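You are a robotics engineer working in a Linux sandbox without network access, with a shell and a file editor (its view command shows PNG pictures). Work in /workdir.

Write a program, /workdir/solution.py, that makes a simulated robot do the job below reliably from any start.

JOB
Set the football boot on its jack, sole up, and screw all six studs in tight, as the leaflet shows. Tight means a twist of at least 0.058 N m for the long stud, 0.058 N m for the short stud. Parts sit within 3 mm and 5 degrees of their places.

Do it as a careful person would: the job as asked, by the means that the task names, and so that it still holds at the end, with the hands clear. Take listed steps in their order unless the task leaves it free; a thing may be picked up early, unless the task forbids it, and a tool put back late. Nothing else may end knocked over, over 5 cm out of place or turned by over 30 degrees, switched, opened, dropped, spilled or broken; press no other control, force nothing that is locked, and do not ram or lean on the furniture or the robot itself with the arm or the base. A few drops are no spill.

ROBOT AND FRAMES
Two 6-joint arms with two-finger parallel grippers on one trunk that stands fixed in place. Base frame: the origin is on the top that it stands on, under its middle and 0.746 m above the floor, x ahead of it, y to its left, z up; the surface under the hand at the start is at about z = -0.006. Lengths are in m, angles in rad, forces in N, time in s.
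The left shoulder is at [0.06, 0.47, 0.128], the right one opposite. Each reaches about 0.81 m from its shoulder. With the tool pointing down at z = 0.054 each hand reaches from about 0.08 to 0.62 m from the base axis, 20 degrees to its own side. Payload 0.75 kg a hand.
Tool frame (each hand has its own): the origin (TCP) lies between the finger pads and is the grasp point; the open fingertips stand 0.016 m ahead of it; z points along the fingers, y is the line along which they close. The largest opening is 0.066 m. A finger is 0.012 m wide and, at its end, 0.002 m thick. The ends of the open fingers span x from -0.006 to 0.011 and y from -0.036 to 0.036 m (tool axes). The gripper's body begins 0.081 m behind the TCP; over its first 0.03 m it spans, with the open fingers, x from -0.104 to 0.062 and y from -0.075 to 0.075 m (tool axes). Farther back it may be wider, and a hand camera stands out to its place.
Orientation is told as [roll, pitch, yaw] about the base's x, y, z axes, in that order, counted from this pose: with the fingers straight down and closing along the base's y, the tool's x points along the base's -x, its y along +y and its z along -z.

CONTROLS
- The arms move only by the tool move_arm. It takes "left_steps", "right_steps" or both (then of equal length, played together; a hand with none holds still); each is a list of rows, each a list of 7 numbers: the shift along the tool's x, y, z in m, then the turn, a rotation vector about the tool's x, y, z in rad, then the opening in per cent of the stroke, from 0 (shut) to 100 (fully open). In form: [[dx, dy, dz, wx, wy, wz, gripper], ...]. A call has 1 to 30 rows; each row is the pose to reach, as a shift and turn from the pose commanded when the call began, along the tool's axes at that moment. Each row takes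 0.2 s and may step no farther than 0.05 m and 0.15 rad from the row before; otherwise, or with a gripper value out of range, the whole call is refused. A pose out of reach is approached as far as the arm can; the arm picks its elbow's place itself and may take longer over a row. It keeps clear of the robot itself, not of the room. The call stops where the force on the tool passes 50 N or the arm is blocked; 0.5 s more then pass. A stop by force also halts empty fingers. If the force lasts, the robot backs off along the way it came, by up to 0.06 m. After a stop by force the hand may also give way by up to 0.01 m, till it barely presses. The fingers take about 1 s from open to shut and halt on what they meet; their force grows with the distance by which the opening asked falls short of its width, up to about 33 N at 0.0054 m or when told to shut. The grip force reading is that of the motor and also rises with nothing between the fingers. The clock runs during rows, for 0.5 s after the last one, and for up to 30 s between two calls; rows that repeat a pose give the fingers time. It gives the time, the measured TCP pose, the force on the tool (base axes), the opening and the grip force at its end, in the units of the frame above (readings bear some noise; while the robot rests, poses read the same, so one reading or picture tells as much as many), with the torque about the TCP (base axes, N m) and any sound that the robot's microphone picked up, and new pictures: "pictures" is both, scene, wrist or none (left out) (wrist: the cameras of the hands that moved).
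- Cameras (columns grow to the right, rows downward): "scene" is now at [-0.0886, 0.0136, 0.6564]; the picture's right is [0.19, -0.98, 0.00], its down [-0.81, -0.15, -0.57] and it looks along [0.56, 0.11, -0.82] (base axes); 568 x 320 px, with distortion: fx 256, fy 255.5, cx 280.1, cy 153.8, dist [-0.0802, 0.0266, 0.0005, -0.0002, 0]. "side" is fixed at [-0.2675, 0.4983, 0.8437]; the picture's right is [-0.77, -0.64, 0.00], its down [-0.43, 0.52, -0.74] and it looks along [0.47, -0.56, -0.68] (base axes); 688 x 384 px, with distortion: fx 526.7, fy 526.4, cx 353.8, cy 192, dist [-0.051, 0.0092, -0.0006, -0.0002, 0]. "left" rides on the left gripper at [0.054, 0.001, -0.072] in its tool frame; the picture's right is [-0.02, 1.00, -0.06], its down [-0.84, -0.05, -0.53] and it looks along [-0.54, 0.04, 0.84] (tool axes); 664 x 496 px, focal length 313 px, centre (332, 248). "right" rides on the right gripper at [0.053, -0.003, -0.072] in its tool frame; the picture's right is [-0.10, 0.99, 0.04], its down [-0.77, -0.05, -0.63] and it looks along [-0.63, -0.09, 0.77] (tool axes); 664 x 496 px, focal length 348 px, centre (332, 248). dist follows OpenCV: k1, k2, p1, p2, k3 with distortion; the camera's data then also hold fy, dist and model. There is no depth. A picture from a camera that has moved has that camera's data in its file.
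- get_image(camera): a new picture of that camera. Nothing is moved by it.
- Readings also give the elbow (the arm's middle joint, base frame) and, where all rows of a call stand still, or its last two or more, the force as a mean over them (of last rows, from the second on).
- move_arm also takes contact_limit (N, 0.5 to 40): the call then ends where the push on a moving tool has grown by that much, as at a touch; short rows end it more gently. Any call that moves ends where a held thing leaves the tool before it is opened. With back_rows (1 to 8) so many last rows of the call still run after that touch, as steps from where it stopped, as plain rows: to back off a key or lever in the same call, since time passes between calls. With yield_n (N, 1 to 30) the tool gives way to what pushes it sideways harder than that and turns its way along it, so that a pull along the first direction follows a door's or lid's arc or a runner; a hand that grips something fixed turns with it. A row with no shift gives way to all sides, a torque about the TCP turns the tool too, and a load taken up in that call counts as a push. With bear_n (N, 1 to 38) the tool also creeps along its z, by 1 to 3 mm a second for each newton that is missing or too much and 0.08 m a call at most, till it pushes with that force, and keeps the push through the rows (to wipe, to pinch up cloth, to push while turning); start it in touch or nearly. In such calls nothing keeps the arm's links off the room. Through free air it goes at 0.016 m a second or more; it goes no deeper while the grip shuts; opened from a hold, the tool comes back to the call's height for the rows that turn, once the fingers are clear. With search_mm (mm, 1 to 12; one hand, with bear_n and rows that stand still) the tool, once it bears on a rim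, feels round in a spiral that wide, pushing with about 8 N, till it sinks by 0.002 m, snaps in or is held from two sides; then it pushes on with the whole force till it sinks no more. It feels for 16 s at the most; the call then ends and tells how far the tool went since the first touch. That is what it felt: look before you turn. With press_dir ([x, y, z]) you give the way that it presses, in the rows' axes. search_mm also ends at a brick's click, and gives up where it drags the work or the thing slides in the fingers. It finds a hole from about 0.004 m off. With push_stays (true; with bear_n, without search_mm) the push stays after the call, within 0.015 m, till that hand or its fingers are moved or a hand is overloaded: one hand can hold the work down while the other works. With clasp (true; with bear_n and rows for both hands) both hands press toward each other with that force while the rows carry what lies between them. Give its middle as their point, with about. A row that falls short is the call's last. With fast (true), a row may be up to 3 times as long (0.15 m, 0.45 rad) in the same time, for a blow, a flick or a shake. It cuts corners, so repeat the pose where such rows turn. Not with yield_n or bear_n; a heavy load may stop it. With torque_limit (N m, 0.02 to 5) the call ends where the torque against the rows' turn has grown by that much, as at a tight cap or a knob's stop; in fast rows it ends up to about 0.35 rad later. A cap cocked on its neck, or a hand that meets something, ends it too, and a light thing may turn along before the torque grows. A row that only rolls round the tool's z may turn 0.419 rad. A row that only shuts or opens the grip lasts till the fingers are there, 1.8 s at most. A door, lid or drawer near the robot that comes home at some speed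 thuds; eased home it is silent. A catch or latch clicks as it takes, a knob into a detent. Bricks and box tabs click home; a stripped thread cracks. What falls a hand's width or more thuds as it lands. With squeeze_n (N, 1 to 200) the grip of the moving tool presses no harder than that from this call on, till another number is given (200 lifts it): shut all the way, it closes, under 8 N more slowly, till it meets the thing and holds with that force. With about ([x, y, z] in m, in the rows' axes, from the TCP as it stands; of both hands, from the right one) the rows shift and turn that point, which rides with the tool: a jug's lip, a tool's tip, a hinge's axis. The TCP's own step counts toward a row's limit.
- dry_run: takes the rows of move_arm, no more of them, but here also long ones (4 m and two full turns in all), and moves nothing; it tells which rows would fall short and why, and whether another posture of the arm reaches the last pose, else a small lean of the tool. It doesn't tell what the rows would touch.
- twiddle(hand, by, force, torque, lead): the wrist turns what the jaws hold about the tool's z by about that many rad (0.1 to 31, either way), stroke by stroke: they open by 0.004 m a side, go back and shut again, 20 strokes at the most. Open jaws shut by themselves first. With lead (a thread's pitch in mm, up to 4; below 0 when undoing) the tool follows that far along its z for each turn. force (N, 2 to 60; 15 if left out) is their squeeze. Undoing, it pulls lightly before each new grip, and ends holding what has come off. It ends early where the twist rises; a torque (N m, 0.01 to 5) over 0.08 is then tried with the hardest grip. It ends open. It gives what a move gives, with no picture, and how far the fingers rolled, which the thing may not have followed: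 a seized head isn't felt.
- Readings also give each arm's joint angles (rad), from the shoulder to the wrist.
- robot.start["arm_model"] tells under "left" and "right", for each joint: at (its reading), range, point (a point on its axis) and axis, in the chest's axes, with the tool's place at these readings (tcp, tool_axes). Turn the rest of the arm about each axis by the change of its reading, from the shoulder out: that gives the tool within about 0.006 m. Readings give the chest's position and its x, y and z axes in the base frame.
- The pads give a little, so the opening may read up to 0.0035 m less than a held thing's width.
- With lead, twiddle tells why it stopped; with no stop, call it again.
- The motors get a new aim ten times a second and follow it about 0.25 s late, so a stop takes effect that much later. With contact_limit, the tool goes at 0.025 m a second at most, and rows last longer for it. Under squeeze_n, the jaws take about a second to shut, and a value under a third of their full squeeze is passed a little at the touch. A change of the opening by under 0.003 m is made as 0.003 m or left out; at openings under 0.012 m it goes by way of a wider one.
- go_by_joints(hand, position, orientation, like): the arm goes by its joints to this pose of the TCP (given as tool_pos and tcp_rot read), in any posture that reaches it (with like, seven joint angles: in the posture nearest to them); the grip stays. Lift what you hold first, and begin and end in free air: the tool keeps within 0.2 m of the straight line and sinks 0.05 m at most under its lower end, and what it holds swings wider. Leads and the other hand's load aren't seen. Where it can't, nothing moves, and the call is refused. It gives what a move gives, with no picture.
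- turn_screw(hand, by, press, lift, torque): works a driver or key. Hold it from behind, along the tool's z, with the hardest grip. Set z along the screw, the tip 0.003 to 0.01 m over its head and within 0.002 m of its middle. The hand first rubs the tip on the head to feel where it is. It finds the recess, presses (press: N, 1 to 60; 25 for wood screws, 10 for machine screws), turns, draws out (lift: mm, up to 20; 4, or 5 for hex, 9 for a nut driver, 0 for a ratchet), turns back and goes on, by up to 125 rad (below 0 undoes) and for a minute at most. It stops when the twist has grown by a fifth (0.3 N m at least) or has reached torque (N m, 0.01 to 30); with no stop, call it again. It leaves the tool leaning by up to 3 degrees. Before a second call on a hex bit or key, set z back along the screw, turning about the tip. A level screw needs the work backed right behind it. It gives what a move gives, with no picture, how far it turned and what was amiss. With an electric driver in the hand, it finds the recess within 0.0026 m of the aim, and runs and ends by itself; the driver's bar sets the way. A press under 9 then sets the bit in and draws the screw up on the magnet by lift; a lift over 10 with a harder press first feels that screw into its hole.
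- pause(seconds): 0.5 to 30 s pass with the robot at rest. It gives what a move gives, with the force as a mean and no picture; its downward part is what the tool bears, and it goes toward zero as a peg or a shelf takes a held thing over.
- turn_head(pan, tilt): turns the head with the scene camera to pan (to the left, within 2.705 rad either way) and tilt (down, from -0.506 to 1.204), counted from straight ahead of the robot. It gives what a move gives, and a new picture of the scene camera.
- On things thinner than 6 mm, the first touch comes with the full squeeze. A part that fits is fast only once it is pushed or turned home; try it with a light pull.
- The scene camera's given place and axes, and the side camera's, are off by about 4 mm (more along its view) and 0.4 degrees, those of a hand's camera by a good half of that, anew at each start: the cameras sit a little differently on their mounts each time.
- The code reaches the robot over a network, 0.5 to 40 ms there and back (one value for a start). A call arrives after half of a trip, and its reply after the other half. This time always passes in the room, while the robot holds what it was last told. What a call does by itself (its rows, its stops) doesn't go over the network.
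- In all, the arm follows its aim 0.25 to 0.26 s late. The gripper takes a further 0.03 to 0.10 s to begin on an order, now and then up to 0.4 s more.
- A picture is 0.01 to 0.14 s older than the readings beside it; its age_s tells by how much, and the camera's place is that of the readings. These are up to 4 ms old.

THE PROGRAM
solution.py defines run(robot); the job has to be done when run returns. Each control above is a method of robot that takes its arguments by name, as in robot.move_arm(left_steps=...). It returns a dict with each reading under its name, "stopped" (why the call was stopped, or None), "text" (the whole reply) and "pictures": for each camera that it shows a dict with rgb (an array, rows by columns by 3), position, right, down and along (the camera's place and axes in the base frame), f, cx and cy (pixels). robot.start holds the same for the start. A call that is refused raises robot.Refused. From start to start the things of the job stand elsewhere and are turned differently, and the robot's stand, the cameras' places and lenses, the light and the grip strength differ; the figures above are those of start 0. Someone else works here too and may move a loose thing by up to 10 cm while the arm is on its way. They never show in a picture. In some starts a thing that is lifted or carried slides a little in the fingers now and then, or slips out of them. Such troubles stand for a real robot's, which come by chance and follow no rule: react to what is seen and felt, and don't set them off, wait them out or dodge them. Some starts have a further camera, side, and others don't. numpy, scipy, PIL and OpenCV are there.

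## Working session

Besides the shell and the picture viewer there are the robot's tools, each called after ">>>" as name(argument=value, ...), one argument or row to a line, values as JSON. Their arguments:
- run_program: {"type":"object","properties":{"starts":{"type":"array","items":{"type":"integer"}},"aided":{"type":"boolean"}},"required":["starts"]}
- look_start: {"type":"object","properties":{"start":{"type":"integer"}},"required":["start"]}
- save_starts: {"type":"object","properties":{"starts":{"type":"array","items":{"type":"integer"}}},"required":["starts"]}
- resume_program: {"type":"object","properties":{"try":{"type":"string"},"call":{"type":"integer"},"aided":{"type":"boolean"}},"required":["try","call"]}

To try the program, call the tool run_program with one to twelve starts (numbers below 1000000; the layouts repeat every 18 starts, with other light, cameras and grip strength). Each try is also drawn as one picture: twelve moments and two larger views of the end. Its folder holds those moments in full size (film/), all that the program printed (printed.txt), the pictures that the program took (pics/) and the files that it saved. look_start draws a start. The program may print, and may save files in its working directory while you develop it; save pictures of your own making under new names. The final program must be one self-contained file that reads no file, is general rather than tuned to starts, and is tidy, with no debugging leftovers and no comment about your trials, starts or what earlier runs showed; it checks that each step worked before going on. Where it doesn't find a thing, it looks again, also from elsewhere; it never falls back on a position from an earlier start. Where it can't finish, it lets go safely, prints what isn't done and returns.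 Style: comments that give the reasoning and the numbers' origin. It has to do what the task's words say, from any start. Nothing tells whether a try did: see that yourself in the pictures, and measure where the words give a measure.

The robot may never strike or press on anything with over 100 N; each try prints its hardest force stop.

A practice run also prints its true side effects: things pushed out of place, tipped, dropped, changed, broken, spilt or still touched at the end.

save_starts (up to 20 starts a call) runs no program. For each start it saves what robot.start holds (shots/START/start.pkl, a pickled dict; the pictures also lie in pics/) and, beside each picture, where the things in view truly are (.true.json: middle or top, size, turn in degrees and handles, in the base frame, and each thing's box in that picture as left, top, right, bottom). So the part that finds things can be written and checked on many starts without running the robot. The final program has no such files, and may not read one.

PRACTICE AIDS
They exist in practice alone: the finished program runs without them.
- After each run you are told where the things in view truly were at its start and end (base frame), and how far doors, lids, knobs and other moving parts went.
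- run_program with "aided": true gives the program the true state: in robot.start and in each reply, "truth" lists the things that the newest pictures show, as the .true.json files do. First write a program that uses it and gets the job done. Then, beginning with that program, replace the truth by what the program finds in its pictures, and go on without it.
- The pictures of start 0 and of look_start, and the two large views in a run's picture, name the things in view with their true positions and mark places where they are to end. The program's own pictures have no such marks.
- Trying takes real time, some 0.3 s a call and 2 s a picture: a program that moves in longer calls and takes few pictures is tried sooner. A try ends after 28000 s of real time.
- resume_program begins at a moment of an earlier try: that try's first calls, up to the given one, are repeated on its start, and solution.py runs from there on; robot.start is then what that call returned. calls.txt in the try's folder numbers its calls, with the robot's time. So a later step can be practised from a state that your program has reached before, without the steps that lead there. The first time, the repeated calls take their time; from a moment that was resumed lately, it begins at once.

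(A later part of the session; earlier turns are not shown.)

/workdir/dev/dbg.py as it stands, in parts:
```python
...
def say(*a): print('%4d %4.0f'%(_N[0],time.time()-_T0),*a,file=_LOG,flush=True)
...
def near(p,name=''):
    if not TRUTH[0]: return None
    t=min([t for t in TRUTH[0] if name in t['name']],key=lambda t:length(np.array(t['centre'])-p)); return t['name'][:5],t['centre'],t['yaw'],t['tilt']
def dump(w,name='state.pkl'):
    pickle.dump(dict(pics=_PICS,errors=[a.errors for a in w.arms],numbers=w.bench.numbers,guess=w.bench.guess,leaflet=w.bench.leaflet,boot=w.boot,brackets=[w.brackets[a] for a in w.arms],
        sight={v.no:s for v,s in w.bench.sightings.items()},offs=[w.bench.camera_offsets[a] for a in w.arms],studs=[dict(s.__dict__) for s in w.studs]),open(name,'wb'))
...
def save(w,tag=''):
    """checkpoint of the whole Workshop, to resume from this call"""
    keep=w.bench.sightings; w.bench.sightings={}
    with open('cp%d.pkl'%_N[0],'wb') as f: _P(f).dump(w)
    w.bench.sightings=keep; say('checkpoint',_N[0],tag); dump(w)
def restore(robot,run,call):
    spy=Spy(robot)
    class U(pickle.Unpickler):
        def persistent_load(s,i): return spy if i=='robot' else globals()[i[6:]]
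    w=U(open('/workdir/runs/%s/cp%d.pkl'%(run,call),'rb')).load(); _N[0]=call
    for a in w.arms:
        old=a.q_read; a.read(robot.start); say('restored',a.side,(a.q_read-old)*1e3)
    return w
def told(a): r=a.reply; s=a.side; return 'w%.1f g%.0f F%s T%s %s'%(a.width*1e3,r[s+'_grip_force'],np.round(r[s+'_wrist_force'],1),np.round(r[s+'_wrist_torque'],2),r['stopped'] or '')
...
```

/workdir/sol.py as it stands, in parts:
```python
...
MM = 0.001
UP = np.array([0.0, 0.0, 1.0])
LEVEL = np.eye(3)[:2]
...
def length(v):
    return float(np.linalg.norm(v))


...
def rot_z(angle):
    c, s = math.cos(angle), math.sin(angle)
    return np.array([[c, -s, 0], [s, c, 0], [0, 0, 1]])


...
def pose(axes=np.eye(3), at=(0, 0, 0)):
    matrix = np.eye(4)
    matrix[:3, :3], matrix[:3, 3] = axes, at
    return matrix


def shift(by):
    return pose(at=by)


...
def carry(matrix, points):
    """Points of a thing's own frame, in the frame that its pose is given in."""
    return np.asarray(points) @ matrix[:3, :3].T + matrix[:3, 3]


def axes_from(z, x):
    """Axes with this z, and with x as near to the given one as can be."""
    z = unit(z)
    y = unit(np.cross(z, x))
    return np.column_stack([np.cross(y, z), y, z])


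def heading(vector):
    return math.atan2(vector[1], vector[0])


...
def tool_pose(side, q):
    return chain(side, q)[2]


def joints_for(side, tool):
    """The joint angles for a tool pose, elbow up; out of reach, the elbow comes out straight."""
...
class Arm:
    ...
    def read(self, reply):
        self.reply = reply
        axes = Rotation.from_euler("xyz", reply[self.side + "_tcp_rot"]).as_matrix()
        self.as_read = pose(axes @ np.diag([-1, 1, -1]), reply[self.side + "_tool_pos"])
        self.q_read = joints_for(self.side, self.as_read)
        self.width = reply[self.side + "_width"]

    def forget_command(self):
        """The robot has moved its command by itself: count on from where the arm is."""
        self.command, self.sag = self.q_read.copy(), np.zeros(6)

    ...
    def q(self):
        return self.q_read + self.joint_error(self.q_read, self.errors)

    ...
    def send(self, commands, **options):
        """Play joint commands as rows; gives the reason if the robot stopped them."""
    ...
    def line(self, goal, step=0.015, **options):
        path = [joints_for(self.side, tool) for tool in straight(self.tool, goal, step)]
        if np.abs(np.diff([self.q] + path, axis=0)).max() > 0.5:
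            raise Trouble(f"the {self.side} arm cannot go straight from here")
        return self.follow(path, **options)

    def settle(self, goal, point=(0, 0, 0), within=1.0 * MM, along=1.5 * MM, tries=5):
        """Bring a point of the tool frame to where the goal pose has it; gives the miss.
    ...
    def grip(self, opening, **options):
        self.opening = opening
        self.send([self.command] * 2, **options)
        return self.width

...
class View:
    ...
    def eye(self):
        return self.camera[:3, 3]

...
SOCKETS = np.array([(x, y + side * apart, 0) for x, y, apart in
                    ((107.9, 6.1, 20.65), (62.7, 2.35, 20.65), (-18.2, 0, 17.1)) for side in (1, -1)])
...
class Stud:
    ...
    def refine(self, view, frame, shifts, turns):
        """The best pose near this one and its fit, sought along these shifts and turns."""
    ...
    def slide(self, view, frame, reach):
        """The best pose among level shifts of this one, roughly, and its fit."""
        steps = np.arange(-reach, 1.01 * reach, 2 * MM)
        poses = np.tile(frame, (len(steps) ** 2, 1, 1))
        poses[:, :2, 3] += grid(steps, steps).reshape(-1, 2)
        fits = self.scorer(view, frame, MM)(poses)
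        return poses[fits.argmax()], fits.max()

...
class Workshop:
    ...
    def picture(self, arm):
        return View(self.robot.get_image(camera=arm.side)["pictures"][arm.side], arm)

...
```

```bash
cd /workdir && cat build.sh dev/dbg.py dev/off.py dev/ed.py dev/m.py; for f in 6 7 8 9 10 11; do echo "## e$f"; cat dev/e$f.py; done
```

```text
#!/bin/bash
cd /workdir; cat src/[0-9]*.py > sol.py; cat sol.py "$@" > solution.py; python3 -m py_compile solution.py

# ---- development only
import pickle, time, traceback, sys
np.set_printoptions(precision=2,suppress=True,linewidth=200)
_LOG=open('log.txt','w'); _T0=time.time(); _PICS=[]; _N=[0]; TRUTH=[None]
def say(*a): print('%4d %4.0f'%(_N[0],time.time()-_T0),*a,file=_LOG,flush=True)
class Spy:
    def __init__(s,r): s.r=r; s.start=r.start; s.Refused=r.Refused; TRUTH[0]=r.start.get('truth')
    def __getattr__(s,n):
        def f(**k):
            r=getattr(s.r,n)(**k); _N[0]+=1
            if r.get('truth'): TRUTH[0]=r['truth']
            ex=[l for l in r['text'].split('\n') if not l.startswith(('left_','right_','chest','head','time','truth','taken','pictures','scene','left:','right:')) and 'joints allow' not in l]
            if ex and n!='get_image': say('   !',n,ex)
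            return r
        return f
_vi=View.__init__
def _vinit(s,picture,arm=None):
    _vi(s,picture,arm); s.no=len(_PICS); cv2.imwrite('v%03d.png'%s.no,s.rgb[...,::-1])
    _PICS.append(dict(pic={k:v for k,v in picture.items() if k!='rgb'},side=arm and arm.side,reply=arm and {k:v for k,v in arm.reply.items() if k not in('pictures','truth')},errors=arm and arm.errors.copy(),truth=TRUTH[0],call=_N[0]))
View.__init__=_vinit
def near(p,name=''):
    if not TRUTH[0]: return None
    t=min([t for t in TRUTH[0] if name in t['name']],key=lambda t:length(np.array(t['centre'])-p)); return t['name'][:5],t['centre'],t['yaw'],t['tilt']
def dump(w,name='state.pkl'):
    pickle.dump(dict(pics=_PICS,errors=[a.errors for a in w.arms],numbers=w.bench.numbers,guess=w.bench.guess,leaflet=w.bench.leaflet,boot=w.boot,brackets=[w.brackets[a] for a in w.arms],
        sight={v.no:s for v,s in w.bench.sightings.items()},offs=[w.bench.camera_offsets[a] for a in w.arms],studs=[dict(s.__dict__) for s in w.studs]),open(name,'wb'))
import copy,io,shutil,os
class _P(pickle.Pickler):
    def persistent_id(s,o):
        if isinstance(o,Spy): return 'robot'
        if isinstance(o,type) and o.__name__ in globals() and globals()[o.__name__] is o and o.__module__==View.__module__: return 'class '+o.__name__
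def save(w,tag=''):
    """checkpoint of the whole Workshop, to resume from this call"""
    keep=w.bench.sightings; w.bench.sightings={}
    with open('cp%d.pkl'%_N[0],'wb') as f: _P(f).dump(w)
    w.bench.sightings=keep; say('checkpoint',_N[0],tag); dump(w)
def restore(robot,run,call):
    spy=Spy(robot)
    class U(pickle.Unpickler):
        def persistent_load(s,i): return spy if i=='robot' else globals()[i[6:]]
    w=U(open('/workdir/runs/%s/cp%d.pkl'%(run,call),'rb')).load(); _N[0]=call
    for a in w.arms:
        old=a.q_read; a.read(robot.start); say('restored',a.side,(a.q_read-old)*1e3)
    return w
def told(a): r=a.reply; s=a.side; return 'w%.1f g%.0f F%s T%s %s'%(a.width*1e3,r[s+'_grip_force'],np.round(r[s+'_wrist_force'],1),np.round(r[s+'_wrist_torque'],2),r['stopped'] or '')
def tboot():
    t=[t for t in TRUTH[0] or [] if 'boot' in t['name']]; return t and (t[0]['centre'],t[0]['yaw'],t[0]['tilt'])
# offline: rebuild a Workshop and its views from a run directory
import sys,pickle,os; sys.path.insert(0,'/workdir')
from sol import *
import sol
np.set_printoptions(precision=2,suppress=True,linewidth=200)
class FakeRobot:
    def __init__(s,start): s.start=start
def load(run,name='state.pkl'):
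    d='/workdir/runs/'+run; S=pickle.load(open(d+'/'+name,'rb'))
    w=Workshop(FakeRobot(pickle.load(open('/workdir/shots/0/start.pkl','rb'))))
    for a,e,b,o in zip(w.arms,S['errors'],S['brackets'],S['offs']): a.errors=e; w.brackets[a]=b; w.bench.camera_offsets[a]=o
    w.bench.numbers,w.bench.guess,w.bench.leaflet,w.boot=S['numbers'],S['guess'],S['leaflet'],S['boot']
    V=[]
    for k,p in enumerate(S['pics']):
        arm=p['side'] and getattr(w,p['side'])
        if arm: arm.read(p['reply'])
        f=d+'/v%03d.png'%k
        v=View(dict(p['pic'],rgb=cv2.imread(f)[...,::-1]),arm); v.no=k; v.truth=p['truth']; v.call=p['call']; v.note=p.get('note'); V.append(v)
    w.bench.sightings={V[k]:s for k,s in S['sight'].items() if k<len(V)}
    return w,V,S
def ortho(v,o,ex,ey,xr,yr,s=4,grid=10,gamma=0.65):
    xs=np.arange(xr[0],xr[1],1/s); ys=np.arange(yr[1],yr[0],-1/s); gx,gy=np.meshgrid(xs,ys)
    P=np.asarray(o)+gx[...,None]*np.asarray(ex)/1e3+gy[...,None]*np.asarray(ey)/1e3; uv=v.project(P).astype(np.float32)-.5
    im=cv2.remap(v.rgb[...,::-1].copy(),uv[...,0],uv[...,1],cv2.INTER_CUBIC); im=(255*(im/255.)**gamma).astype(np.uint8)
    for x in range(int(np.ceil(xr[0]/grid))*grid,xr[1],grid):
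        for y in range(int(np.ceil(yr[0]/grid))*grid,yr[1],grid): cv2.drawMarker(im,(int((x-xr[0])*s),int((yr[1]-y)*s)),(0,255,255) if x and y else (0,0,255),0,3)
        if x%(2*grid)==0: cv2.putText(im,str(x),(int((x-xr[0])*s)-8,10),0,0.35,(255,255,255))
    for y in range(int(np.ceil(yr[0]/grid))*grid,yr[1],grid): cv2.putText(im,str(y),(0,int((yr[1]-y)*s)+3),0,0.35,(255,255,255))
    return im
def tile(ims,cols,out='/workdir/dev/v.png'):
    if os.path.exists(out): os.remove(out)
    h=max(i.shape[0] for i in ims); w=max(i.shape[1] for i in ims); M=np.zeros(((len(ims)+cols-1)//cols*h,cols*w,3),np.uint8)
    for k,i in enumerate(ims): M[k//cols*h:k//cols*h+i.shape[0],k%cols*w:k%cols*w+i.shape[1]]=i
    cv2.imwrite(out,M)
def crop(v,p,half=None,size=240,pts=(),label='',gamma=0.7):
    c=v.project(p); half=half or max(12,0.02*v.pixels_per_m(p)); s=size/2/half
    g=(np.arange(size)+.5)/s-half; uv=(np.stack(np.meshgrid(g,g),-1)+c-.5).astype(np.float32)
    im=cv2.remap(v.rgb[...,::-1].copy(),uv,None,cv2.INTER_CUBIC); im=(255*(im/255.)**gamma).astype(np.uint8)
    for P,col in zip(pts,((255,0,255),(0,255,255),(255,255,0))):
        for u in (v.project(P).reshape(-1,2)-c+half)*s:
            if np.abs(u).max()<5000: cv2.circle(im,(int(u[0]),int(u[1])),0 if len(P)>30 else 2,col,-1)
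    cv2.putText(im,'%s %s'%(v.no,label),(2,11),0,0.4,(0,255,255)); return im
def sub(f,a,b,n=1):
    f='/workdir/'+f; s=open(f).read(); assert s.count(a)>=1,(f,a)
    assert n==0 or s.count(a)==1,('many',f,a); open(f,'w').write(s.replace(a,b))
def app(f,t): open('/workdir/'+f,'a').write(t)
def cut(f,a,b,new):
    """replace from the start of a up to (not including) b"""
    f='/workdir/'+f; s=open(f).read(); i=s.index(a); j=s.index(b,i+1) if b else len(s); open(f,'w').write(s[:i]+new+s[j:])
#!/usr/bin/env python3
# montage: m.py out cols scale files...
import sys,cv2,numpy as np,os
out,cols,sc=sys.argv[1],int(sys.argv[2]),float(sys.argv[3])
ims=[]
for f in sys.argv[4:]:
    crop=None
    if '@' in f: f,c=f.split('@'); crop=[int(x) for x in c.split(',')]
    im=cv2.imread(f)
    if crop: im=im[crop[1]:crop[3],crop[0]:crop[2]]
    im=cv2.resize(im,None,fx=sc,fy=sc,interpolation=cv2.INTER_AREA if sc<1 else cv2.INTER_CUBIC)
    cv2.putText(im,os.path.basename(f)[:-4],(4,14),0,0.5,(0,255,255),1)
    ims.append(im)
h=max(i.shape[0] for i in ims); w=max(i.shape[1] for i in ims)
rows=(len(ims)+cols-1)//cols
M=np.zeros((rows*h,cols*w,3),np.uint8)
for k,i in enumerate(ims): M[k//cols*h:k//cols*h+i.shape[0],k%cols*w:k%cols*w+i.shape[1]]=i
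cv2.imwrite(out,M)
## e6
def boot_grip(x,z,tilt,flip,mm): return pose(rot_y(tilt)@rot_z(flip),np.array([x,0,z])*mm)@shift([0,0,-.016])
def run(robot):
    w=Workshop(Spy(robot)); L,R=w.arms; b=w.bench
    try:
        views=w.get_bearings(); mm=b.mm; save(w)
        pts=carry(w.boot,np.array([(-45,0,60),(0,0,80),(140,0,10),(90,40,10),(90,-30,10)])*mm)
        vs=[w.look_at(L,pts,(.25,.33),.3)]
        w.boot,fit=find_standing_boot(vs,b); say('boot',fit,carry(w.boot,np.array([47.3,5.5,40])*mm)*1e3,np.degrees(heading(w.boot[:3,0])),tboot())
        grips=[boot_grip(22,66,math.pi,f,mm) for f in (0,math.pi)]
        g=min(grips,key=lambda g:awkwardness(joints_for('left',w.boot@g))); tool=w.boot@g; say('q',joints_for('left',tool))
        L.travel(tool@shift([0,0,-.05])); vs.append(w.picture(L))
        w.boot,fit=find_standing_boot(vs,b); say('boot',fit,carry(w.boot,np.array([47.3,5.5,40])*mm)*1e3,np.degrees(heading(w.boot[:3,0])),tboot())
        tool=w.boot@g
        L.line(tool); say('miss',(tool-L.tool)[:3,3]*1e3); say('settle',L.settle(tool,within=2*MM,along=1.5*MM)*1e3); w.picture(L); save(w,'at last')
        L.grip(0); say(told(L)); w.picture(L)
        held=inverse(L.tool)@w.boot; L.load=moved_balls(held,boot_balls(mm)); w.boot=None
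        L.line(shift([0,0,.05])@L.tool); say(told(L)); w.picture(L); say(carry(L.tool@held,np.array([47.3,5.5,40])*mm)*1e3,tboot())
        take=boot_grip(20,35,0,0,mm); S=Solids(w.furniture()); C=[]
        for _ in range(4000):
            z=rot_z(RANDOM.uniform(0,math.pi))[:,0]; B=pose(axes_from(z,np.cross(RANDOM.choice([-1,1])*UP,z)),RANDOM.uniform([.1,-.1,.1],[.35,.25,.3]))
            qs=[joints_for('left',B@inverse(held)),joints_for('left',B@inverse(held)@shift([0,0,-.05])),joints_for('right',B@take),joints_for('right',B@take@shift([0,0,-.12]))]
            if all(map(in_range,qs)): C.append((sum(map(awkwardness,qs))+8*B[2,3],B,qs))
        C.sort(key=lambda c:c[0]); say(len(C))
        for c,B,qs in C:
            if min(L.clearance(qs[0],S,L.surroundings()[1]),L.clearance(qs[1],S,hand_balls(OPEN)),R.clearance(qs[2],S,hand_balls(OPEN)),R.clearance(qs[3],S,hand_balls(OPEN)))>.03: break
        say(c,B,qs)
        L.travel(B@inverse(held),.7); say(told(L)); w.picture(L); B=L.tool@held; say(carry(B,np.array([47.3,5.5,40])*mm)*1e3,tboot())
        w.held=held; save(w,'meeting')
        for d,t in (([0,0,-.15],[0,0,0]),([.06,0,-.1],[0,-.3,0]),([-.06,0,-.13],[0,.6,0]),([0,0,-.12],[0,0,0])):
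            R.travel(B@take@pose(turn(t),d)); w.picture(R)
        save(w,'facing')
    except Exception: say(traceback.format_exc())
    dump(w)
## e7
def run(robot):
    w=restore(robot,'008_start0',59); L,R=w.arms; b=w.bench; mm=b.mm
    try:
        B=L.tool@w.held; pts=carry(B,np.array([(-30,0,0),(125,0,0),(90,30,0),(90,-20,0)])*mm)
        for t,d in (([0,0,1],.15),([.5,0,1],.16),([-.5,0,1],.16),([0,-.5,1],.15),([0,.3,1],.15),([0,-2,1],.18),([0,-9,1],.2)):
            try: w.look_at(R,pts,(d,d+.03),.15,B[:3,:3]@t)
            except Trouble as e: say(e)
        w.picture(L); say(tboot())
    except Exception: say(traceback.format_exc())
    w.boot=B; dump(w)
## e8
def boot_grip(x,z,tilt,flip,mm): return pose(rot_y(tilt)@rot_z(flip),np.array([x,0,z])*mm)@shift([0,0,-.016])
def run(robot):
    w=restore(robot,'008_start0',59); L,R=w.arms; b=w.bench; mm=b.mm
    def inhand(held):
        v=w.picture(R); P=find_sole(v,R.tool@held,mm,.025)
        if P is None: say('sole not found',told(R)); return held
        h=inverse(R.tool)@P; say('held',v.no,h[:3,3]*1e3,turn_of(h)*1e3,told(R),carry(P,np.array([47.3,5.5,40])*mm)*1e3,tboot()); return h
    try:
        B=L.tool@w.held; take=boot_grip(22,35,0,0,mm)
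        R.line(B@take@shift([0,0,-.06])); B=R.tool@inhand(inverse(R.tool)@B)
        R.line(B@take@shift([0,0,-.045])); R.line(B@take); say(R.settle(B@take,within=1.5*MM,along=3*MM)*1e3)
        held=inhand(inverse(R.tool)@B)
        R.grip(0); held=inhand(held); L.grip(OPEN); L.load=NO_LOAD; held=inhand(held); w.picture(L)
        L.line(L.tool@shift([0,0,-.05])); w.picture(L); R.load=moved_balls(held,boot_balls(mm))
        L.park()
        seat=b.jack@pose(np.diag([1.,-1,-1]),np.r_[PIN[:2],SEAT+LAST_TOP]*mm)
        R.travel(shift([0,0,.06])@seat@inverse(held),.7); held=inhand(held)
        R.line(shift([0,0,.03])@seat@inverse(held)); held=inhand(held)
        w.held=held; save(w,'over jack')
        pts=carry(b.jack,np.array([PIN,PIN+[0,0,30],BOLTS[0],BOLTS[1]])*mm)
        for t in ([1,0,-.3],[.2,1,-.3]):
            try: w.look_at(L,pts,(.16,.22),.2,b.jack[:3,:3]@t)
            except Trouble as e: say(e)
        save(w,'watching')
    except Exception: say(traceback.format_exc())
    dump(w)
## e9
def run(robot):
    w=restore(robot,'010_start0',84); L,R=w.arms; b=w.bench; mm=b.mm
    seat=b.jack@pose(np.diag([1.,-1,-1]),np.r_[PIN[:2],SEAT+LAST_TOP]*mm); held=w.held; mouth=carry(held,LAST_TOP*mm*UP)
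    def st(t): say(t,(carry(inverse(b.jack)@R.tool,mouth)-PIN*mm)*1e3,turn_of(inverse(seat)@R.tool@held)*1e3,told(R))
    def inhand():
        v=w.picture(R); P=refine_sole(v,R.tool@held,R.tool@held,mm,.3); h=inverse(R.tool)@P; say('held',v.no,h[:3,3]*1e3,turn_of(h)*1e3,tboot())
    def at(x,y,z): return shift(b.jack[:3,:3]@np.array([x,y,z+17.5])*MM)@seat@inverse(held)
    try:
        for off in ((0,0),(2,0),(0,-2),(-3,3)):
            R.line(at(*off,4),.005); R.settle(at(*off,4),mouth,.6*MM); st(('above',off))
            for z in (-1,-5,-9):
                R.line(at(*off,z),.002,free=False); st(z)
            inhand(); w.picture(L)
            R.line(at(*off,8),.004,free=False); st('up')
        off=(2.5,-2); R.line(at(*off,2),.005); R.settle(at(*off,2),mouth,.6*MM); st(('above',off))
        R.send([R.command]*5,bear_n=5,search_mm=5); st('search'); say(R.reply['time_s']); inhand(); w.picture(L)
        R.send([R.command]*10,bear_n=5); st('bear'); inhand(); w.picture(L)
        save(w,'seated?')
    except Exception: say(traceback.format_exc())
    dump(w)
## e10
PINCH=np.array([2.5,0,13.5])*MM
def stud_grip(slant,about=0):
    z=rot_z(about)@[0,-math.sin(slant),-math.cos(slant)]; x=rot_z(about)@[0,-math.cos(slant),math.sin(slant)]
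    return pose(axes_from(z,x))@shift(-PINCH)
def run(robot):
    w=restore(robot,'011_start0',134); L,R=w.arms; b=w.bench; mm=b.mm
    try:
        R.grip(OPEN); R.load=NO_LOAD; R.line(R.tool@shift([0,0,-.06]))
        seat=w.boot=b.jack@pose(np.diag([1.,-1,-1]),np.r_[PIN[:2],SEAT+LAST_TOP]*mm); L.park()
        for t in ([0,0,-1],[.5,0,-1]):
            v=w.look_at(R,carry(w.boot,SOCKETS*mm),(.16,.2),.2,t); w.boot=find_sole(v,seat,mm,.02); say('boot',(inverse(seat)@w.boot)[:3,3]*1e3,turn_of(inverse(seat)@w.boot)*1e3,tboot())
        p=np.array([.258,-.304,.002]); v=w.look_at(R,p+ring(.01),(.14,.16),.2); s=Stud('short',shift(p),mm); say(s.fit_resting([v],b.table,.008),s.place*1e3,near(p))
        g=stud_grip(math.radians(45)); R.opening=.034
        R.travel(shift([0,0,.025])@s.frame@g); v=w.picture(R)
        F,f=s.refine(v,s.slide(v,s.frame,.004)[0],MM*np.eye(3),.05*UP[None]); say(f,(F-s.frame)[:3,3]*1e3)
        R.line(shift([0,0,.008])@s.frame@g); v=w.picture(R)
        F,f=s.refine(v,s.slide(v,s.frame,.004)[0],MM*np.eye(3),.05*UP[None]); say(f,(F-s.frame)[:3,3]*1e3)
        ray=unit(s.place-v.eye); d=F[:3,3]-s.place; s.frame=shift(d-ray*(d@ray))@s.frame
        R.line(s.frame@g,.004); say(R.settle(s.frame@g,PINCH,.8*MM,MM)*1e3); w.picture(R)
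        R.grip(0); say(told(R)); w.held=inverse(R.tool)@s.frame; w.picture(R)
        R.line(shift([0,0,.04])@R.tool); v=w.picture(R); w.stud=s
        so,ba=R.surroundings(); C=[]
        for a in np.radians(np.arange(0,360,10)):
            T=pose(axes_from(-w.boot[:3,2],rot_z(a)[:,0]),carry(w.boot,SOCKETS[0]*mm))@shift([0,0,-TIP*mm]); q=joints_for('right',T@g)
            if in_range(q): C.append((awkwardness(q),a,T,q))
        c,a,w.T,q=min(C,key=lambda c:c[0]); say(a,q)
        R.travel(shift([0,0,.03])@w.T@inverse(w.held)); w.picture(R)
        R.line(shift([0,0,.006])@w.T@inverse(w.held)); w.picture(R); say(near(w.T[:3,3],'stud'),(R.tool@w.held)[:3,3]*1e3)
        save(w,'stud over socket')
        w.look_at(L,w.T[:3,3]+ring(.01),(.16,.22),.25,w.T[:3,0]*np.sign(-w.T[1,0])-.2*UP)
        save(w,'watching')
    except Exception: say(traceback.format_exc())
    dump(w)
## e11
def run(robot):
    w=restore(robot,'012_start0',162); L,R=w.arms; b=w.bench; mm=b.mm; s=w.stud
    def sock(v):
        E=outline(ring(INSERT*mm),.6*MM); D=[]
        for k in SOCKETS*mm:
            F=w.boot@shift(k)
            if v.sees(carry(F,E[0])).all():
                px,f=find_shape(v,F,E,.004*v.pixels_per_m(F[:3,3]))
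                if f>.5: D.append(v.on_level(px,F[2,3])-F[:3,3])
        say('sock',np.array(D).round(5).tolist())
        if D: w.boot=shift(np.mean(D,0))@w.boot
    def inhand(v):
        F,f=s.refine(v,v.tool@w.held,np.diag([1,1,.3])*MM,.04*np.eye(3)); d=inverse(v.tool@w.held)@F; say('inhand',f,d[:3,3]*1e3,turn_of(d)*1e3); return inverse(v.tool)@F
    try:
        v=w.picture(R); sock(v); w.held=inhand(v); tip=carry(w.held,TIP*mm*UP); H=carry(w.boot,SOCKETS[0]*mm)
        def st(t): say(t,(carry(R.tool,tip)-H)*1e3,(R.tool@w.held)[:2,2]*1e3,told(R))
        T=pose(axes_from(-w.boot[:3,2],w.T[:3,0]),H)@shift([0,0,-TIP*mm])@inverse(w.held)
        def at(x,y,z): return shift(np.array([x,y,z])*MM)@T
        R.settle(at(0,0,3),tip,.5*MM,MM); st('above')
        for z in (0,-2,-4,-6,-8,-11): R.line(at(0,0,z),.002,free=False); st(z)
        v=w.picture(R); inhand(v); w.picture(L); say(near(H,'stud'))
        if (carry(R.tool,tip)-H)[2]>-.002:
            R.send([R.command]*5,bear_n=4,search_mm=3,press_dir=list(map(float,-R.tool[2,:3]))); st('search')
            v=w.picture(R); inhand(v); w.picture(L); say(near(H,'stud'))
        else: R.line(R.tool,free=False); st('relax')
        R.grip(.03); st('open'); w.picture(R); w.picture(L); say(near(H,'stud'))
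        R.line(shift([0,0,.03])@R.tool); w.picture(R); say(near(H,'stud'))
        x=w.T[:3,0]; C=[pose(axes_from(w.boot[:3,2],rot_z(a)@x),H+[0,0,.021]) for a in np.arange(6)*math.pi/3]
        G=min(C,key=lambda G:abs(joints_for('right',G)[5])); R.travel(shift([0,0,.02])@G); v=w.picture(R); sock(v); w.picture(L)
        w.G=G; save(w,'over standing stud')
    except Exception: say(traceback.format_exc())
    dump(w)
```

```bash
cd /workdir && cat runs/013_start0/log.txt | cut -c1-220; ls runs/013_start0; python3 dev/m.py dev/v.png 2 1 runs/013_start0/v000.png runs/013_start0/v002.png runs/013_start0/v008.png runs/013_start0/v009.png
```

```text
 162   28 restored left [ 0.51 -0.03  1.16 -1.28 -0.72  2.07]
 162   28 restored right [-0.67 -0.06 -0.71  0.57 -0.29 -0.92]
 163   28 sock [[-0.00014, 0.00049, 0.0], [-0.00022, 0.00054, 0.0]]
 163   28 inhand 0.3464492084097853 [-3.04  0.48  0.49] [-57.25  13.54  12.17]
 168   33 above [-0.34  0.05  2.35] [  0.29 -10.2 ] w15.4 g32 F[ 0.4  1.3 -2.8] T[-0.1  -0.03 -0.03] 
 169   34 0 [ 0.95 -0.53  0.77] [-4.83 -3.82] w15.4 g33 F[-0.9  0.3  4.4] T[0.   0.12 0.13] 
 170   35 -2 [ 0.98 -0.41  0.8 ] [-8.28 -5.29] w15.4 g32 F[-0.2 -1.4  7.1] T[-0.03  0.09  0.07] 
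 171   36 -4 [ 0.99 -0.3   0.7 ] [-8.73 -5.93] w15.4 g33 F[ 0.4 -1.   7.1] T[-0.12  0.1   0.  ] 
 172   38 -6 [ 1.03 -0.01  0.66] [-13.05  -8.47] w15.4 g33 F[ 0.8 -0.5  9.3] T[-0.17  0.08 -0.04] 
 173   40 -8 [1.09 0.06 0.62] [-17.68  -9.79] w15.4 g34 F[-0.8  1.5 12.2] T[-0.24 -0.03 -0.03] 
 174   41 -11 [1.17 0.12 0.51] [-23.85  -9.84] w15.4 g33 F[-2.5  2.1 16.8] T[-0.29  0.06 -0.07] 
 175   42 inhand 0.3618719679431531 [0.12 1.4  1.16] [-82.16  14.78  12.63]
 176   42 ('short', [0.257, -0.079, 0.115], 145.0, 1)
 177   61    ! move_arm ['the right tool went since the first touch: [0.0022, -0.0011, 0.0002]']
 177   61 search [ 2.98 -0.64  0.76] [-13.76  -3.88] w15.4 g33 F[-3.  -5.8  5.7] T[ 0.05 -0.16  0.19] 
 178   62 inhand 0.3635831629728054 [-0.19  0.76  0.6 ] [-75.11  24.45  21.76]
 179   62 ('short', [0.259, -0.08, 0.116], 146.0, 1)
 180   63 open [ 5.22 -2.74 -4.9 ] [0.21 1.16] w30.4 g0 F[-1.6 -4.6  2.2] T[ 0.05 -0.08  0.05] 
 182   65 ('short', [0.26, -0.079, 0.116], 143.0, 0)
 184   66 ('short', [0.26, -0.079, 0.116], 143.0, 0)
 186   68 sock [[0.00283, 0.00067, 0.0]]
 187   69 checkpoint 187 over standing stud
calls.txt
cp187.pkl
film
film.png
log.txt
pics
printed.txt
solution.py
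state.pkl
v000.png
v001.png
v002.png
v003.png
v004.png
v005.png
v006.png
v007.png
v008.png
v009.png
```

View /workdir/dev/v.png

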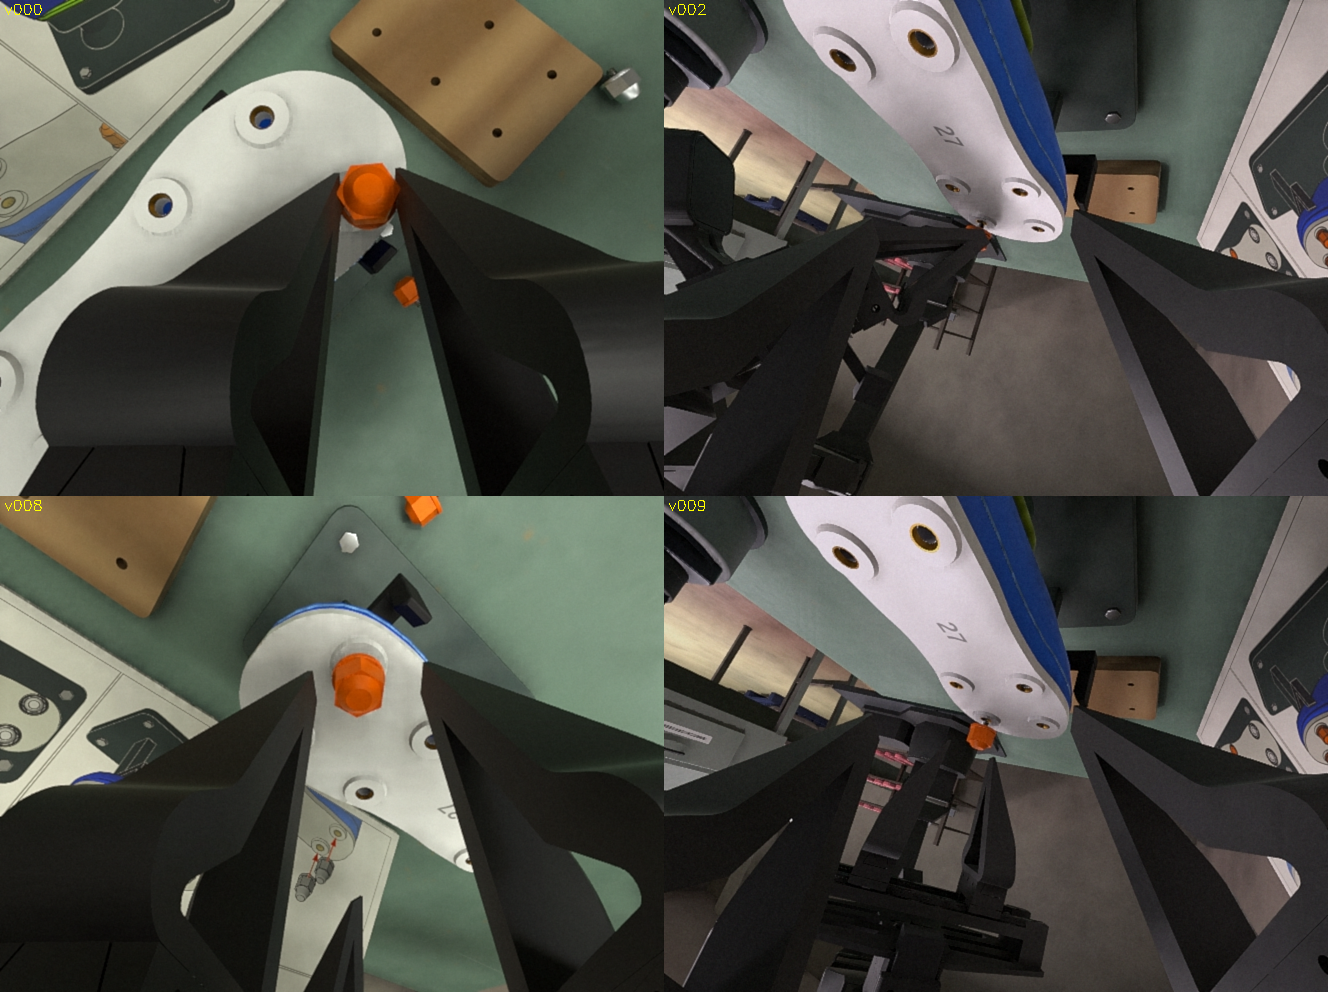

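```bash
cd /workdir && cat > dev/e12.py <<'EOF'
def run(robot):
    w=restore(robot,'013_start0',187); L,R=w.arms; b=w.bench; mm=b.mm; s=w.stud
    try:
        H=carry(w.boot,SOCKETS[0]*mm); up=-w.boot[:3,2]
        def look(h0):
            v=w.picture(R); C=[]
            for a in np.arange(0,60,10):
                F=pose(axes_from(up,rot_z(math.radians(a))[:,0]),H+up*h0)
                C.append(s.refine(v,s.slide(v,F,.003)[0],MM*LEVEL,.08*UP[None]))
            F,f=max(C,key=lambda c:c[1]); say('stud',f,(F[:3,3]-H)*1e3,np.degrees(heading(F[:3,0]))%60,near(H,'stud')); return F
        F=look(11.3*mm)
        C=[pose(axes_from(-up,rot_z(a)@F[:3,0]),F[:3,3]+up*.0125) for a in np.arange(6)*math.pi/3]
        G=min(C,key=lambda G:abs(joints_for('right',G)[5])); R.opening=.026
        R.line(shift([0,0,.012])@G); R.line(G,.004); say(R.settle(G,(0,0,.012),.5*MM,MM)*1e3,R.q); w.picture(R); w.picture(L)
        save(w,'around stud')
        for k in range(8):
            r=w.robot.twiddle(hand='right',by=6.28,force=20,torque=.07,lead=.8); R.read(r); R.forget_command(); R.opening=R.width
            say(r['text'] if k==0 else '',r['time_s'],(R.tool-G)[:3,3]*1e3,R.q,told(R),[k for k in r if not k.startswith(('left','right'))])
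            w.picture(R); w.picture(L); say(near(H,'stud'))
            if r['stopped']: break
    except Exception: say(traceback.format_exc())
    dump(w)
EOF
./build.sh dev/dbg.py dev/e12.py
```

```text
(no output)
```

>>> resume_program(
  try="013_start0",
  call=187,
  aided=true,
)

```text
start 0: the program ran to its end; ended at 397 s after 11 calls; force stops 0; side effects: the hand isn't clear of boot; picture: runs/014_start0/film.png
truly, at the start (base frame, m): football boot middle [0.278, 0.18, 0.034], turned -162.0 degrees; long stud middle [0.246, -0.271, 0.002], turned -180.0 degrees; long stud middle [0.353, -0.266, 0.002], turned 103.0 degrees; short stud middle [0.303, 0.022, 0.011], turned 146.0 degrees; short stud middle [0.208, -0.091, 0.002], turned 4.0 degrees; short stud middle [0.258, -0.304, 0.002], turned -148.0 degrees; short stud middle [0.328, -0.309, 0.002], turned -128.0 degrees; leaflet middle [0.494, -0.037, 0.127], turned -77.0 degrees
truly, at the end (base frame, m): football boot middle [0.265, -0.015, 0.065], turned -76.0 degrees; long stud middle [0.246, -0.271, 0.002], turned -180.0 degrees; long stud middle [0.353, -0.266, 0.002], turned 103.0 degrees; short stud middle [0.208, -0.091, 0.002], turned 4.0 degrees; short stud middle [0.259, -0.079, 0.116], turned 132.0 degrees; short stud middle [0.328, -0.309, 0.002], turned -128.0 degrees; leaflet middle [0.494, -0.037, 0.127], turned -77.0 degrees
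```

```bash
cd /workdir && cat runs/014_start0/log.txt | cut -c1-400
```

```text
 187   34 restored left [-0.99  0.26 -0.82  1.02 -1.45 -3.27]
 187   34 restored right [-0.42 -0.31  1.13  0.   -0.79 -0.48]
 188   35 stud 0.6154900717961109 [ 2.   -0.4  11.32] 53.53827417917414 ('short', [0.26, -0.079, 0.116], 143.0, 0)
 193   37 [-0.32 -0.06 -0.58] [1.1  0.3  1.5  0.   1.33 0.16]
 195   38 checkpoint 195 around stud
 196   61    ! twiddle ['fingers rolled: 0.244', 'strokes: 2', 'stopped: the twist at the wrist rose to the torque asked for']
 196   61 time_s: 397.3
left_tool_pos: [0.2966, 0.02, 0.1603]
left_tcp_rot: [-0.422, -0.719, -1.492]
left_wrist_force: [0.9, 0.5, -0.6]
left_mean force: [-0.04, -0.36, 0.49]
left_wrist_torque: [0.14, -0.02, 0.05]
left_width: 0.0655
left_grip_force: 0.1
left_joint angles: [0.808, 0.36, 0.0, 1.517, 0.866, 1.155, -1.169]
left_elbow: [0.1711, 0.353, 0.3879]
right_tool_pos: [0.2547, -0.0804, 0.1253]
right_tcp_rot: [0.005, 0.094, -0.398]
right_wrist_force: [0.5, 0.5, 0.2]
right_mean force: [0.16, 0.84, 0.51]
right_wrist_torque: [-0.1, 0.02, -0.11]
right_width: 0.066
right_grip_force: 0.0
right_joint angles: [1.065, 0.298, 0.0, 1.518, 0.098, 1.33, 1.438]
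right_elbow: [0.13, -0.343, 0.3969]
chest position: [0.0, 0.0001, 0.128]
chest axes: [[1.0, 0.0, 0.0], [0.0, 1.0, 0.0], [0.0, 0.0, 1.0]]
head pan, tilt: [0.002, 0.979]
fingers rolled: 0.244
strokes: 2
stopped: the twist at the wrist rose to the torque asked for 397.3 [-3.59  0.23 -6.04] [1.1  0.3  1.53 0.03 1.31 1.35] w66.0 g0 F[0.5 0.5 0.2] T[-0.1   0.02 -0.11] the twist at the wrist rose to the torque asked for ['stopped', 'text', 'time_s', 'chest position', 'chest axes', 'head pan, tilt', 'fingers rolled', 'strokes', 'truth', 'pictures']
 198   63 ('short', [0.259, -0.079, 0.116], 132.0, 0)
```

```bash
cd /workdir && python3 dev/m.py dev/v.png 2 2 runs/014_start0/v001.png@220,80,520,300 runs/014_start0/v002.png@170,120,470,340 runs/014_start0/v003.png@220,80,520,300 runs/014_start0/v004.png@170,120,470,340; tail -3 runs/014_start0/calls.txt | cut -c1-300
```

```text
196 397.3 s twiddle
197 397.3 s get_image
198 397.3 s get_image
```

View /workdir/dev/v.png

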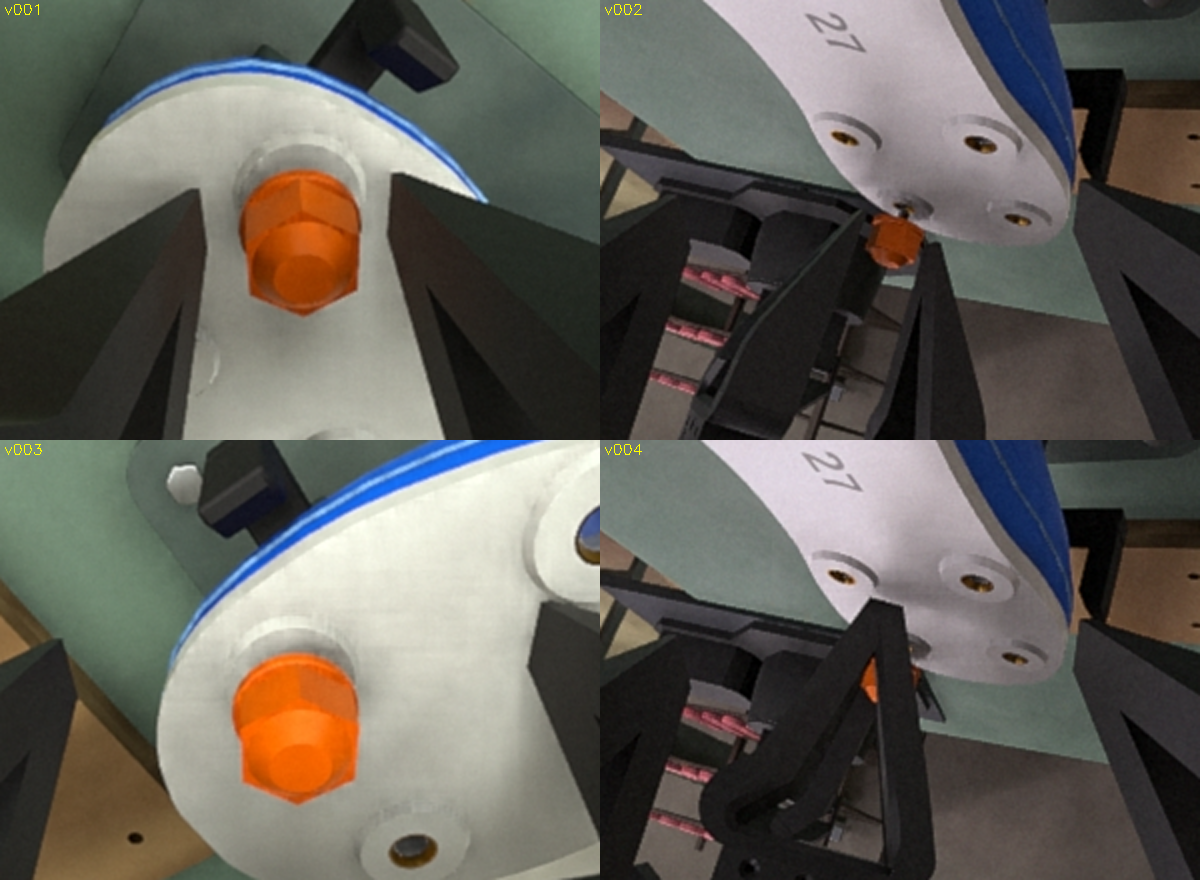

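```bash
cd /workdir && cat > dev/e13.py <<'EOF'
def run(robot):
    w=restore(robot,'014_start0',195); L,R=w.arms; b=w.bench; mm=b.mm; s=w.stud
    H=carry(w.boot,SOCKETS[0]*mm); G=R.tool
    def st(t): say(t,(R.tool-G)[:3,3]*1e3,'roll %.3f'%R.q[5],'lag',(R.command-R.q_read)*1e3,told(R),R.reply['time_s'])
    def roll(by,step=.4,**k):
        n=math.ceil(abs(by)/step); R.send([R.command+np.eye(6)[5]*by*i/n for i in range(1,n+1)],**k)
    try:
        roll(-2*math.pi/3); st('back')
        for k in range(3):
            R.grip(0,squeeze_n=10); st('shut')
            for j in range(4):
                roll(math.pi/3); st('turn')
                if k==0 and j==0: w.picture(R); say(near(H,'stud'))
            w.picture(R); say(near(H,'stud'))
            R.grip(.026); roll(-4*math.pi/3); st('back'); w.picture(L)
        say([t for t in TRUTH[0]])
        save(w)
    except Exception: say(traceback.format_exc())
    dump(w)
EOF
./build.sh dev/dbg.py dev/e13.py
```

```text
(no output)
```

>>> resume_program(
  try="014_start0",
  call=195,
  aided=true,
)

```text
start 0: the program ran to its end; ended at 384 s after 29 calls; force stops 0; side effects: the hand isn't clear of boot; picture: runs/015_start0/film.png
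truly, at the start (base frame, m): football boot middle [0.278, 0.18, 0.034], turned -162.0 degrees; long stud middle [0.246, -0.271, 0.002], turned -180.0 degrees; long stud middle [0.353, -0.266, 0.002], turned 103.0 degrees; short stud middle [0.303, 0.022, 0.011], turned 146.0 degrees; short stud middle [0.208, -0.091, 0.002], turned 4.0 degrees; short stud middle [0.258, -0.304, 0.002], turned -148.0 degrees; short stud middle [0.328, -0.309, 0.002], turned -128.0 degrees; leaflet middle [0.494, -0.037, 0.127], turned -77.0 degrees
truly, at the end (base frame, m): football boot middle [0.266, -0.014, 0.065], turned -75.0 degrees; long stud middle [0.246, -0.271, 0.002], turned -180.0 degrees; long stud middle [0.353, -0.266, 0.002], turned 103.0 degrees; short stud middle [0.303, 0.022, 0.011], turned 146.0 degrees; short stud middle [0.208, -0.091, 0.002], turned 4.0 degrees; short stud middle [0.26, -0.079, 0.114], turned 144.0 degrees; short stud middle [0.328, -0.309, 0.002], turned -128.0 degrees; leaflet middle [0.494, -0.037, 0.127], turned -77.0 degrees
```

```bash
cd /workdir && cat runs/015_start0/log.txt | cut -c1-900
```

```text
 195    3 restored left [ 0.   -0.1  -0.19  0.1   0.19 -0.24]
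 195    3 restored right [-0.42  0.65 -0.58  0.99 -0.29 -0.64]
 196    3 back [-0.14  1.1   1.57] roll -1.932 lag [ 15.54 -25.35 -15.91  -8.91   8.86   1.34] w26.6 g0 F[ 2.   4.6 -0.8] T[-0.09 -0.04 -0.06]  352.1
 197    5 shut [-0.19 -0.02  1.67] roll -1.937 lag [ 16.09 -24.72 -16.47  -7.8    4.52   6.63] w14.3 g8 F[2.5 2.7 0.5] T[-0.18  0.04  0.02]  354.1
 198    6 turn [-0.57 -0.84  1.75] roll -0.909 lag [ 16.62 -23.14 -18.53  -8.79   2.77  26.42] w14.3 g8 F[-1.7 -1.9 -0.1] T[-0.05 -0.15  0.11]  355.2
 199    6 ('short', [0.26, -0.078, 0.116], 85.0, 0)
 200    8 turn [-1.07 -0.65  1.63] roll 0.141 lag [ 15.96 -24.57 -16.81 -10.01   0.15  22.91] w14.3 g7 F[ 1.4  2.  -0.2] T[-0.2   0.05  0.15]  356.3
 201    9 turn [-1.38 -0.03  1.95] roll 1.192 lag [ 14.1  -23.46 -17.37  -8.73   2.98  19.36] w14.3 g8 F[1.  3.1 0.2] T[-0.09  0.08  0.13]  357.5
 202   10 turn [-1.31  0.35  1.92] roll 2.230 lag [ 15.2  -23.67 -17.19 -11.76   4.61  28.37] w14.3 g7 F[ 1.8  0.  -0.7] T[-0.19  0.05  0.16]  358.7
 203   11 ('short', [0.26, -0.078, 0.116], -95.0, 1)
 205   12 back [0.41 2.43 2.09] roll -1.933 lag [ 15.34 -24.36 -15.72  -9.12  15.79   3.15] w26.2 g0 F[ 2.9  5.6 -1.7] T[ 0.05 -0.02 -0.11]  362.7
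 207   14 shut [ 0.52 -0.42  2.37] roll -1.939 lag [ 18.05 -23.53 -15.86  -8.05   3.56   8.51] w14.1 g9 F[-3.3 -5.1  0.2] T[ 0.   -0.02 -0.1 ]  364.7
 208   16 turn [-0.24 -1.33  2.86] roll -0.908 lag [ 17.13 -22.22 -16.08  -7.25  -1.92  25.25] w14.1 g9 F[1.9 1.2 2.4] T[-0.15 -0.05  0.15]  365.8
 209   17 turn [-1.44 -1.28  2.99] roll 0.137 lag [ 16.92 -22.3  -15.55 -12.38  -5.15  26.94] w14.1 g9 F[-0.3 -1.3  0.3] T[-0.24  0.06  0.12]  366.9
 210   18 turn [-1.98  0.05  2.73] roll 1.187 lag [ 13.78 -22.19 -16.63 -10.92   1.03  24.31] w14.1 g10 F[ 0.2  1.8 -0.5] T[-0.29  0.09  0.13]  368.0
 211   20 turn [-1.73  1.37  2.83] roll 2.234 lag [ 13.33 -22.37 -16.06 -11.86   6.72  24.51] w14.1 g9 F[1.2 2.9 0.8] T[-0.21  0.    0.17]  369.1
 212   21 ('short', [0.26, -0.078, 0.115], 25.0, 1)
 214   23 back [-0.75  1.81  3.06] roll -1.925 lag [ 14.   -22.53 -15.05  -9.91   9.53  -5.22] w26.1 g0 F[ 1.5  3.2 -2.2] T[ 0.1   0.02 -0.11]  373.0
 216   26 shut [0.01 0.12 4.21] roll -1.937 lag [ 15.44 -18.42 -17.22  -5.72   6.73   7.21] w14.3 g10 F[1.5 2.1 0. ] T[0.09 0.01 0.01]  375.0
 217   28 turn [-0.17 -0.4   4.18] roll -0.904 lag [ 16.38 -19.18 -16.16  -7.42   2.54  20.59] w14.3 g9 F[1.5 0.8 2. ] T[-0.02 -0.11  0.13]  376.2
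 218   29 turn [-0.87 -0.32  3.77] roll 0.144 lag [ 15.25 -19.63 -16.9   -8.29   2.31  19.98] w14.1 g9 F[2.6 5.1 3.5] T[-0.32 -0.02  0.14]  377.4
 219   30 turn [-1.29  0.38  4.06] roll 1.189 lag [ 14.28 -18.76 -17.24  -9.7    4.93  22.41] w14.1 g9 F[-0.5 -1.1 -0.3] T[-0.18  0.    0.14]  378.5
 220   32 turn [-0.91  0.8   4.07] roll 2.236 lag [ 14.32 -19.01 -16.84  -9.     7.13  22.69] w14.3 g9 F[0.9 1.  0.1] T[-0.13  0.07  0.12]  379.6
 221   33 ('short', [0.26, -0.078, 0.115], 145.0, 1)
 223   35 back [-0.36  2.11  4.96] roll -1.929 lag [ 15.16 -18.99 -13.95 -11.48  10.38  -1.08] w26.2 g0 F[ 0.8  2.1 -0.3] T[-0.04 -0.06 -0.09]  383.5
 224   36 [{'name': 'football boot', 'centre': [0.266, -0.014, 0.065], 'size': [0.182, 0.074, 0.08], 'yaw': -75.0, 'tilt': 0, 'foot_top_z': [0.025, 0.106]}, {'name': 'long stud', 'centre': [0.246, -0.271, 0.002], 'size': [0.015, 0.017, 0.023], 'yaw': -180.0, 'tilt': 90, 'foot_top_z': [-0.006, 0.009]}, {'name': 'long stud', 'centre': [0.353, -0.266, 0.002], 'size': [0.015, 0.017, 0.023], 'yaw': 103.0, 'tilt': 90, 'foot_top_z': [-0.006, 0.009]}, {'name': 'short stud', 'centre': [0.208, -0.091, 0.002], 'size': [0.015, 0.017, 0.02], 'yaw': 4.0, 'tilt': 90, 'foot_top_z': [-0.006, 0.009]}, {'name': 'short stud', 'centre': [0.26, -0.079, 0.114], 'size': [0.015, 0.017, 0.02], 'yaw': 144.0, 'tilt': 0, 'foot_top_z': [0.104, 0.124]}, {'name': 'short stud', 'centre': [0.328, -0.309, 0.002], 'size': [0.015, 0.017, 0.02], 'yaw': -128.0, 'tilt': 90, 'foot_top_z': [-0.006, 0.009]}, {'name': 'leaflet', '
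 224   36 checkpoint 224 
```

```bash
cd /workdir
cat > dev/e14.py <<'EOF'
def run(robot):
    w=restore(robot,'015_start0',224); L,R=w.arms; b=w.bench; mm=b.mm; s=w.stud
    H=carry(w.boot,SOCKETS[0]*mm); G=R.tool
    def st(t): say(t,(R.tool-G)[:3,3]*1e3,'roll %.3f'%R.q[5],'lag %.1f'%((R.command-R.q_read)[5]*1e3),told(R))
    def rolls(by,step=.4):
        n=math.ceil(abs(by)/step); return [R.command+np.eye(6)[5]*by*i/n for i in range(1,n+1)]
    def lower(d):
        R.send([joints_for('right',shift([0,0,-d])@tool_pose('right',R.command))]*2)
    def tr(): t=min(TRUTH[0],key=lambda t:length(np.array(t['centre'])-H)); return t['centre'],t['yaw'],t['foot_top_z']
    try:
        lower(.005); last=144
        for k in range(12):
            R.grip(0,squeeze_n=6); st('shut')
            for j in range(2): R.send(rolls(2*math.pi/3)); st('turn')
            w.picture(R); say(tr()); went=(last-tr()[1])%360; last=tr()[1]; save(w)
            R.grip(.026); R.send(rolls(-4*math.pi/3)); 
            if abs(went-240)>15: break
            lower(.0005)
        w.picture(L); save(w,'seated')
        for f in (6,10,16,24,33):
            R.grip(0,squeeze_n=f); st(('shut',f))
            for j in range(8): R.send(rolls(.02 if j<4 else .06)*2); st('turn')
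            R.send(rolls(math.pi/3-.32,.1)); st('rest'); w.picture(R); say(tr()); R.grip(.026); R.send(rolls(-math.pi/3))
    except Exception: say(traceback.format_exc())
    dump(w)
EOF
./build.sh dev/dbg.py dev/e14.py
```

```text
(no output)
```

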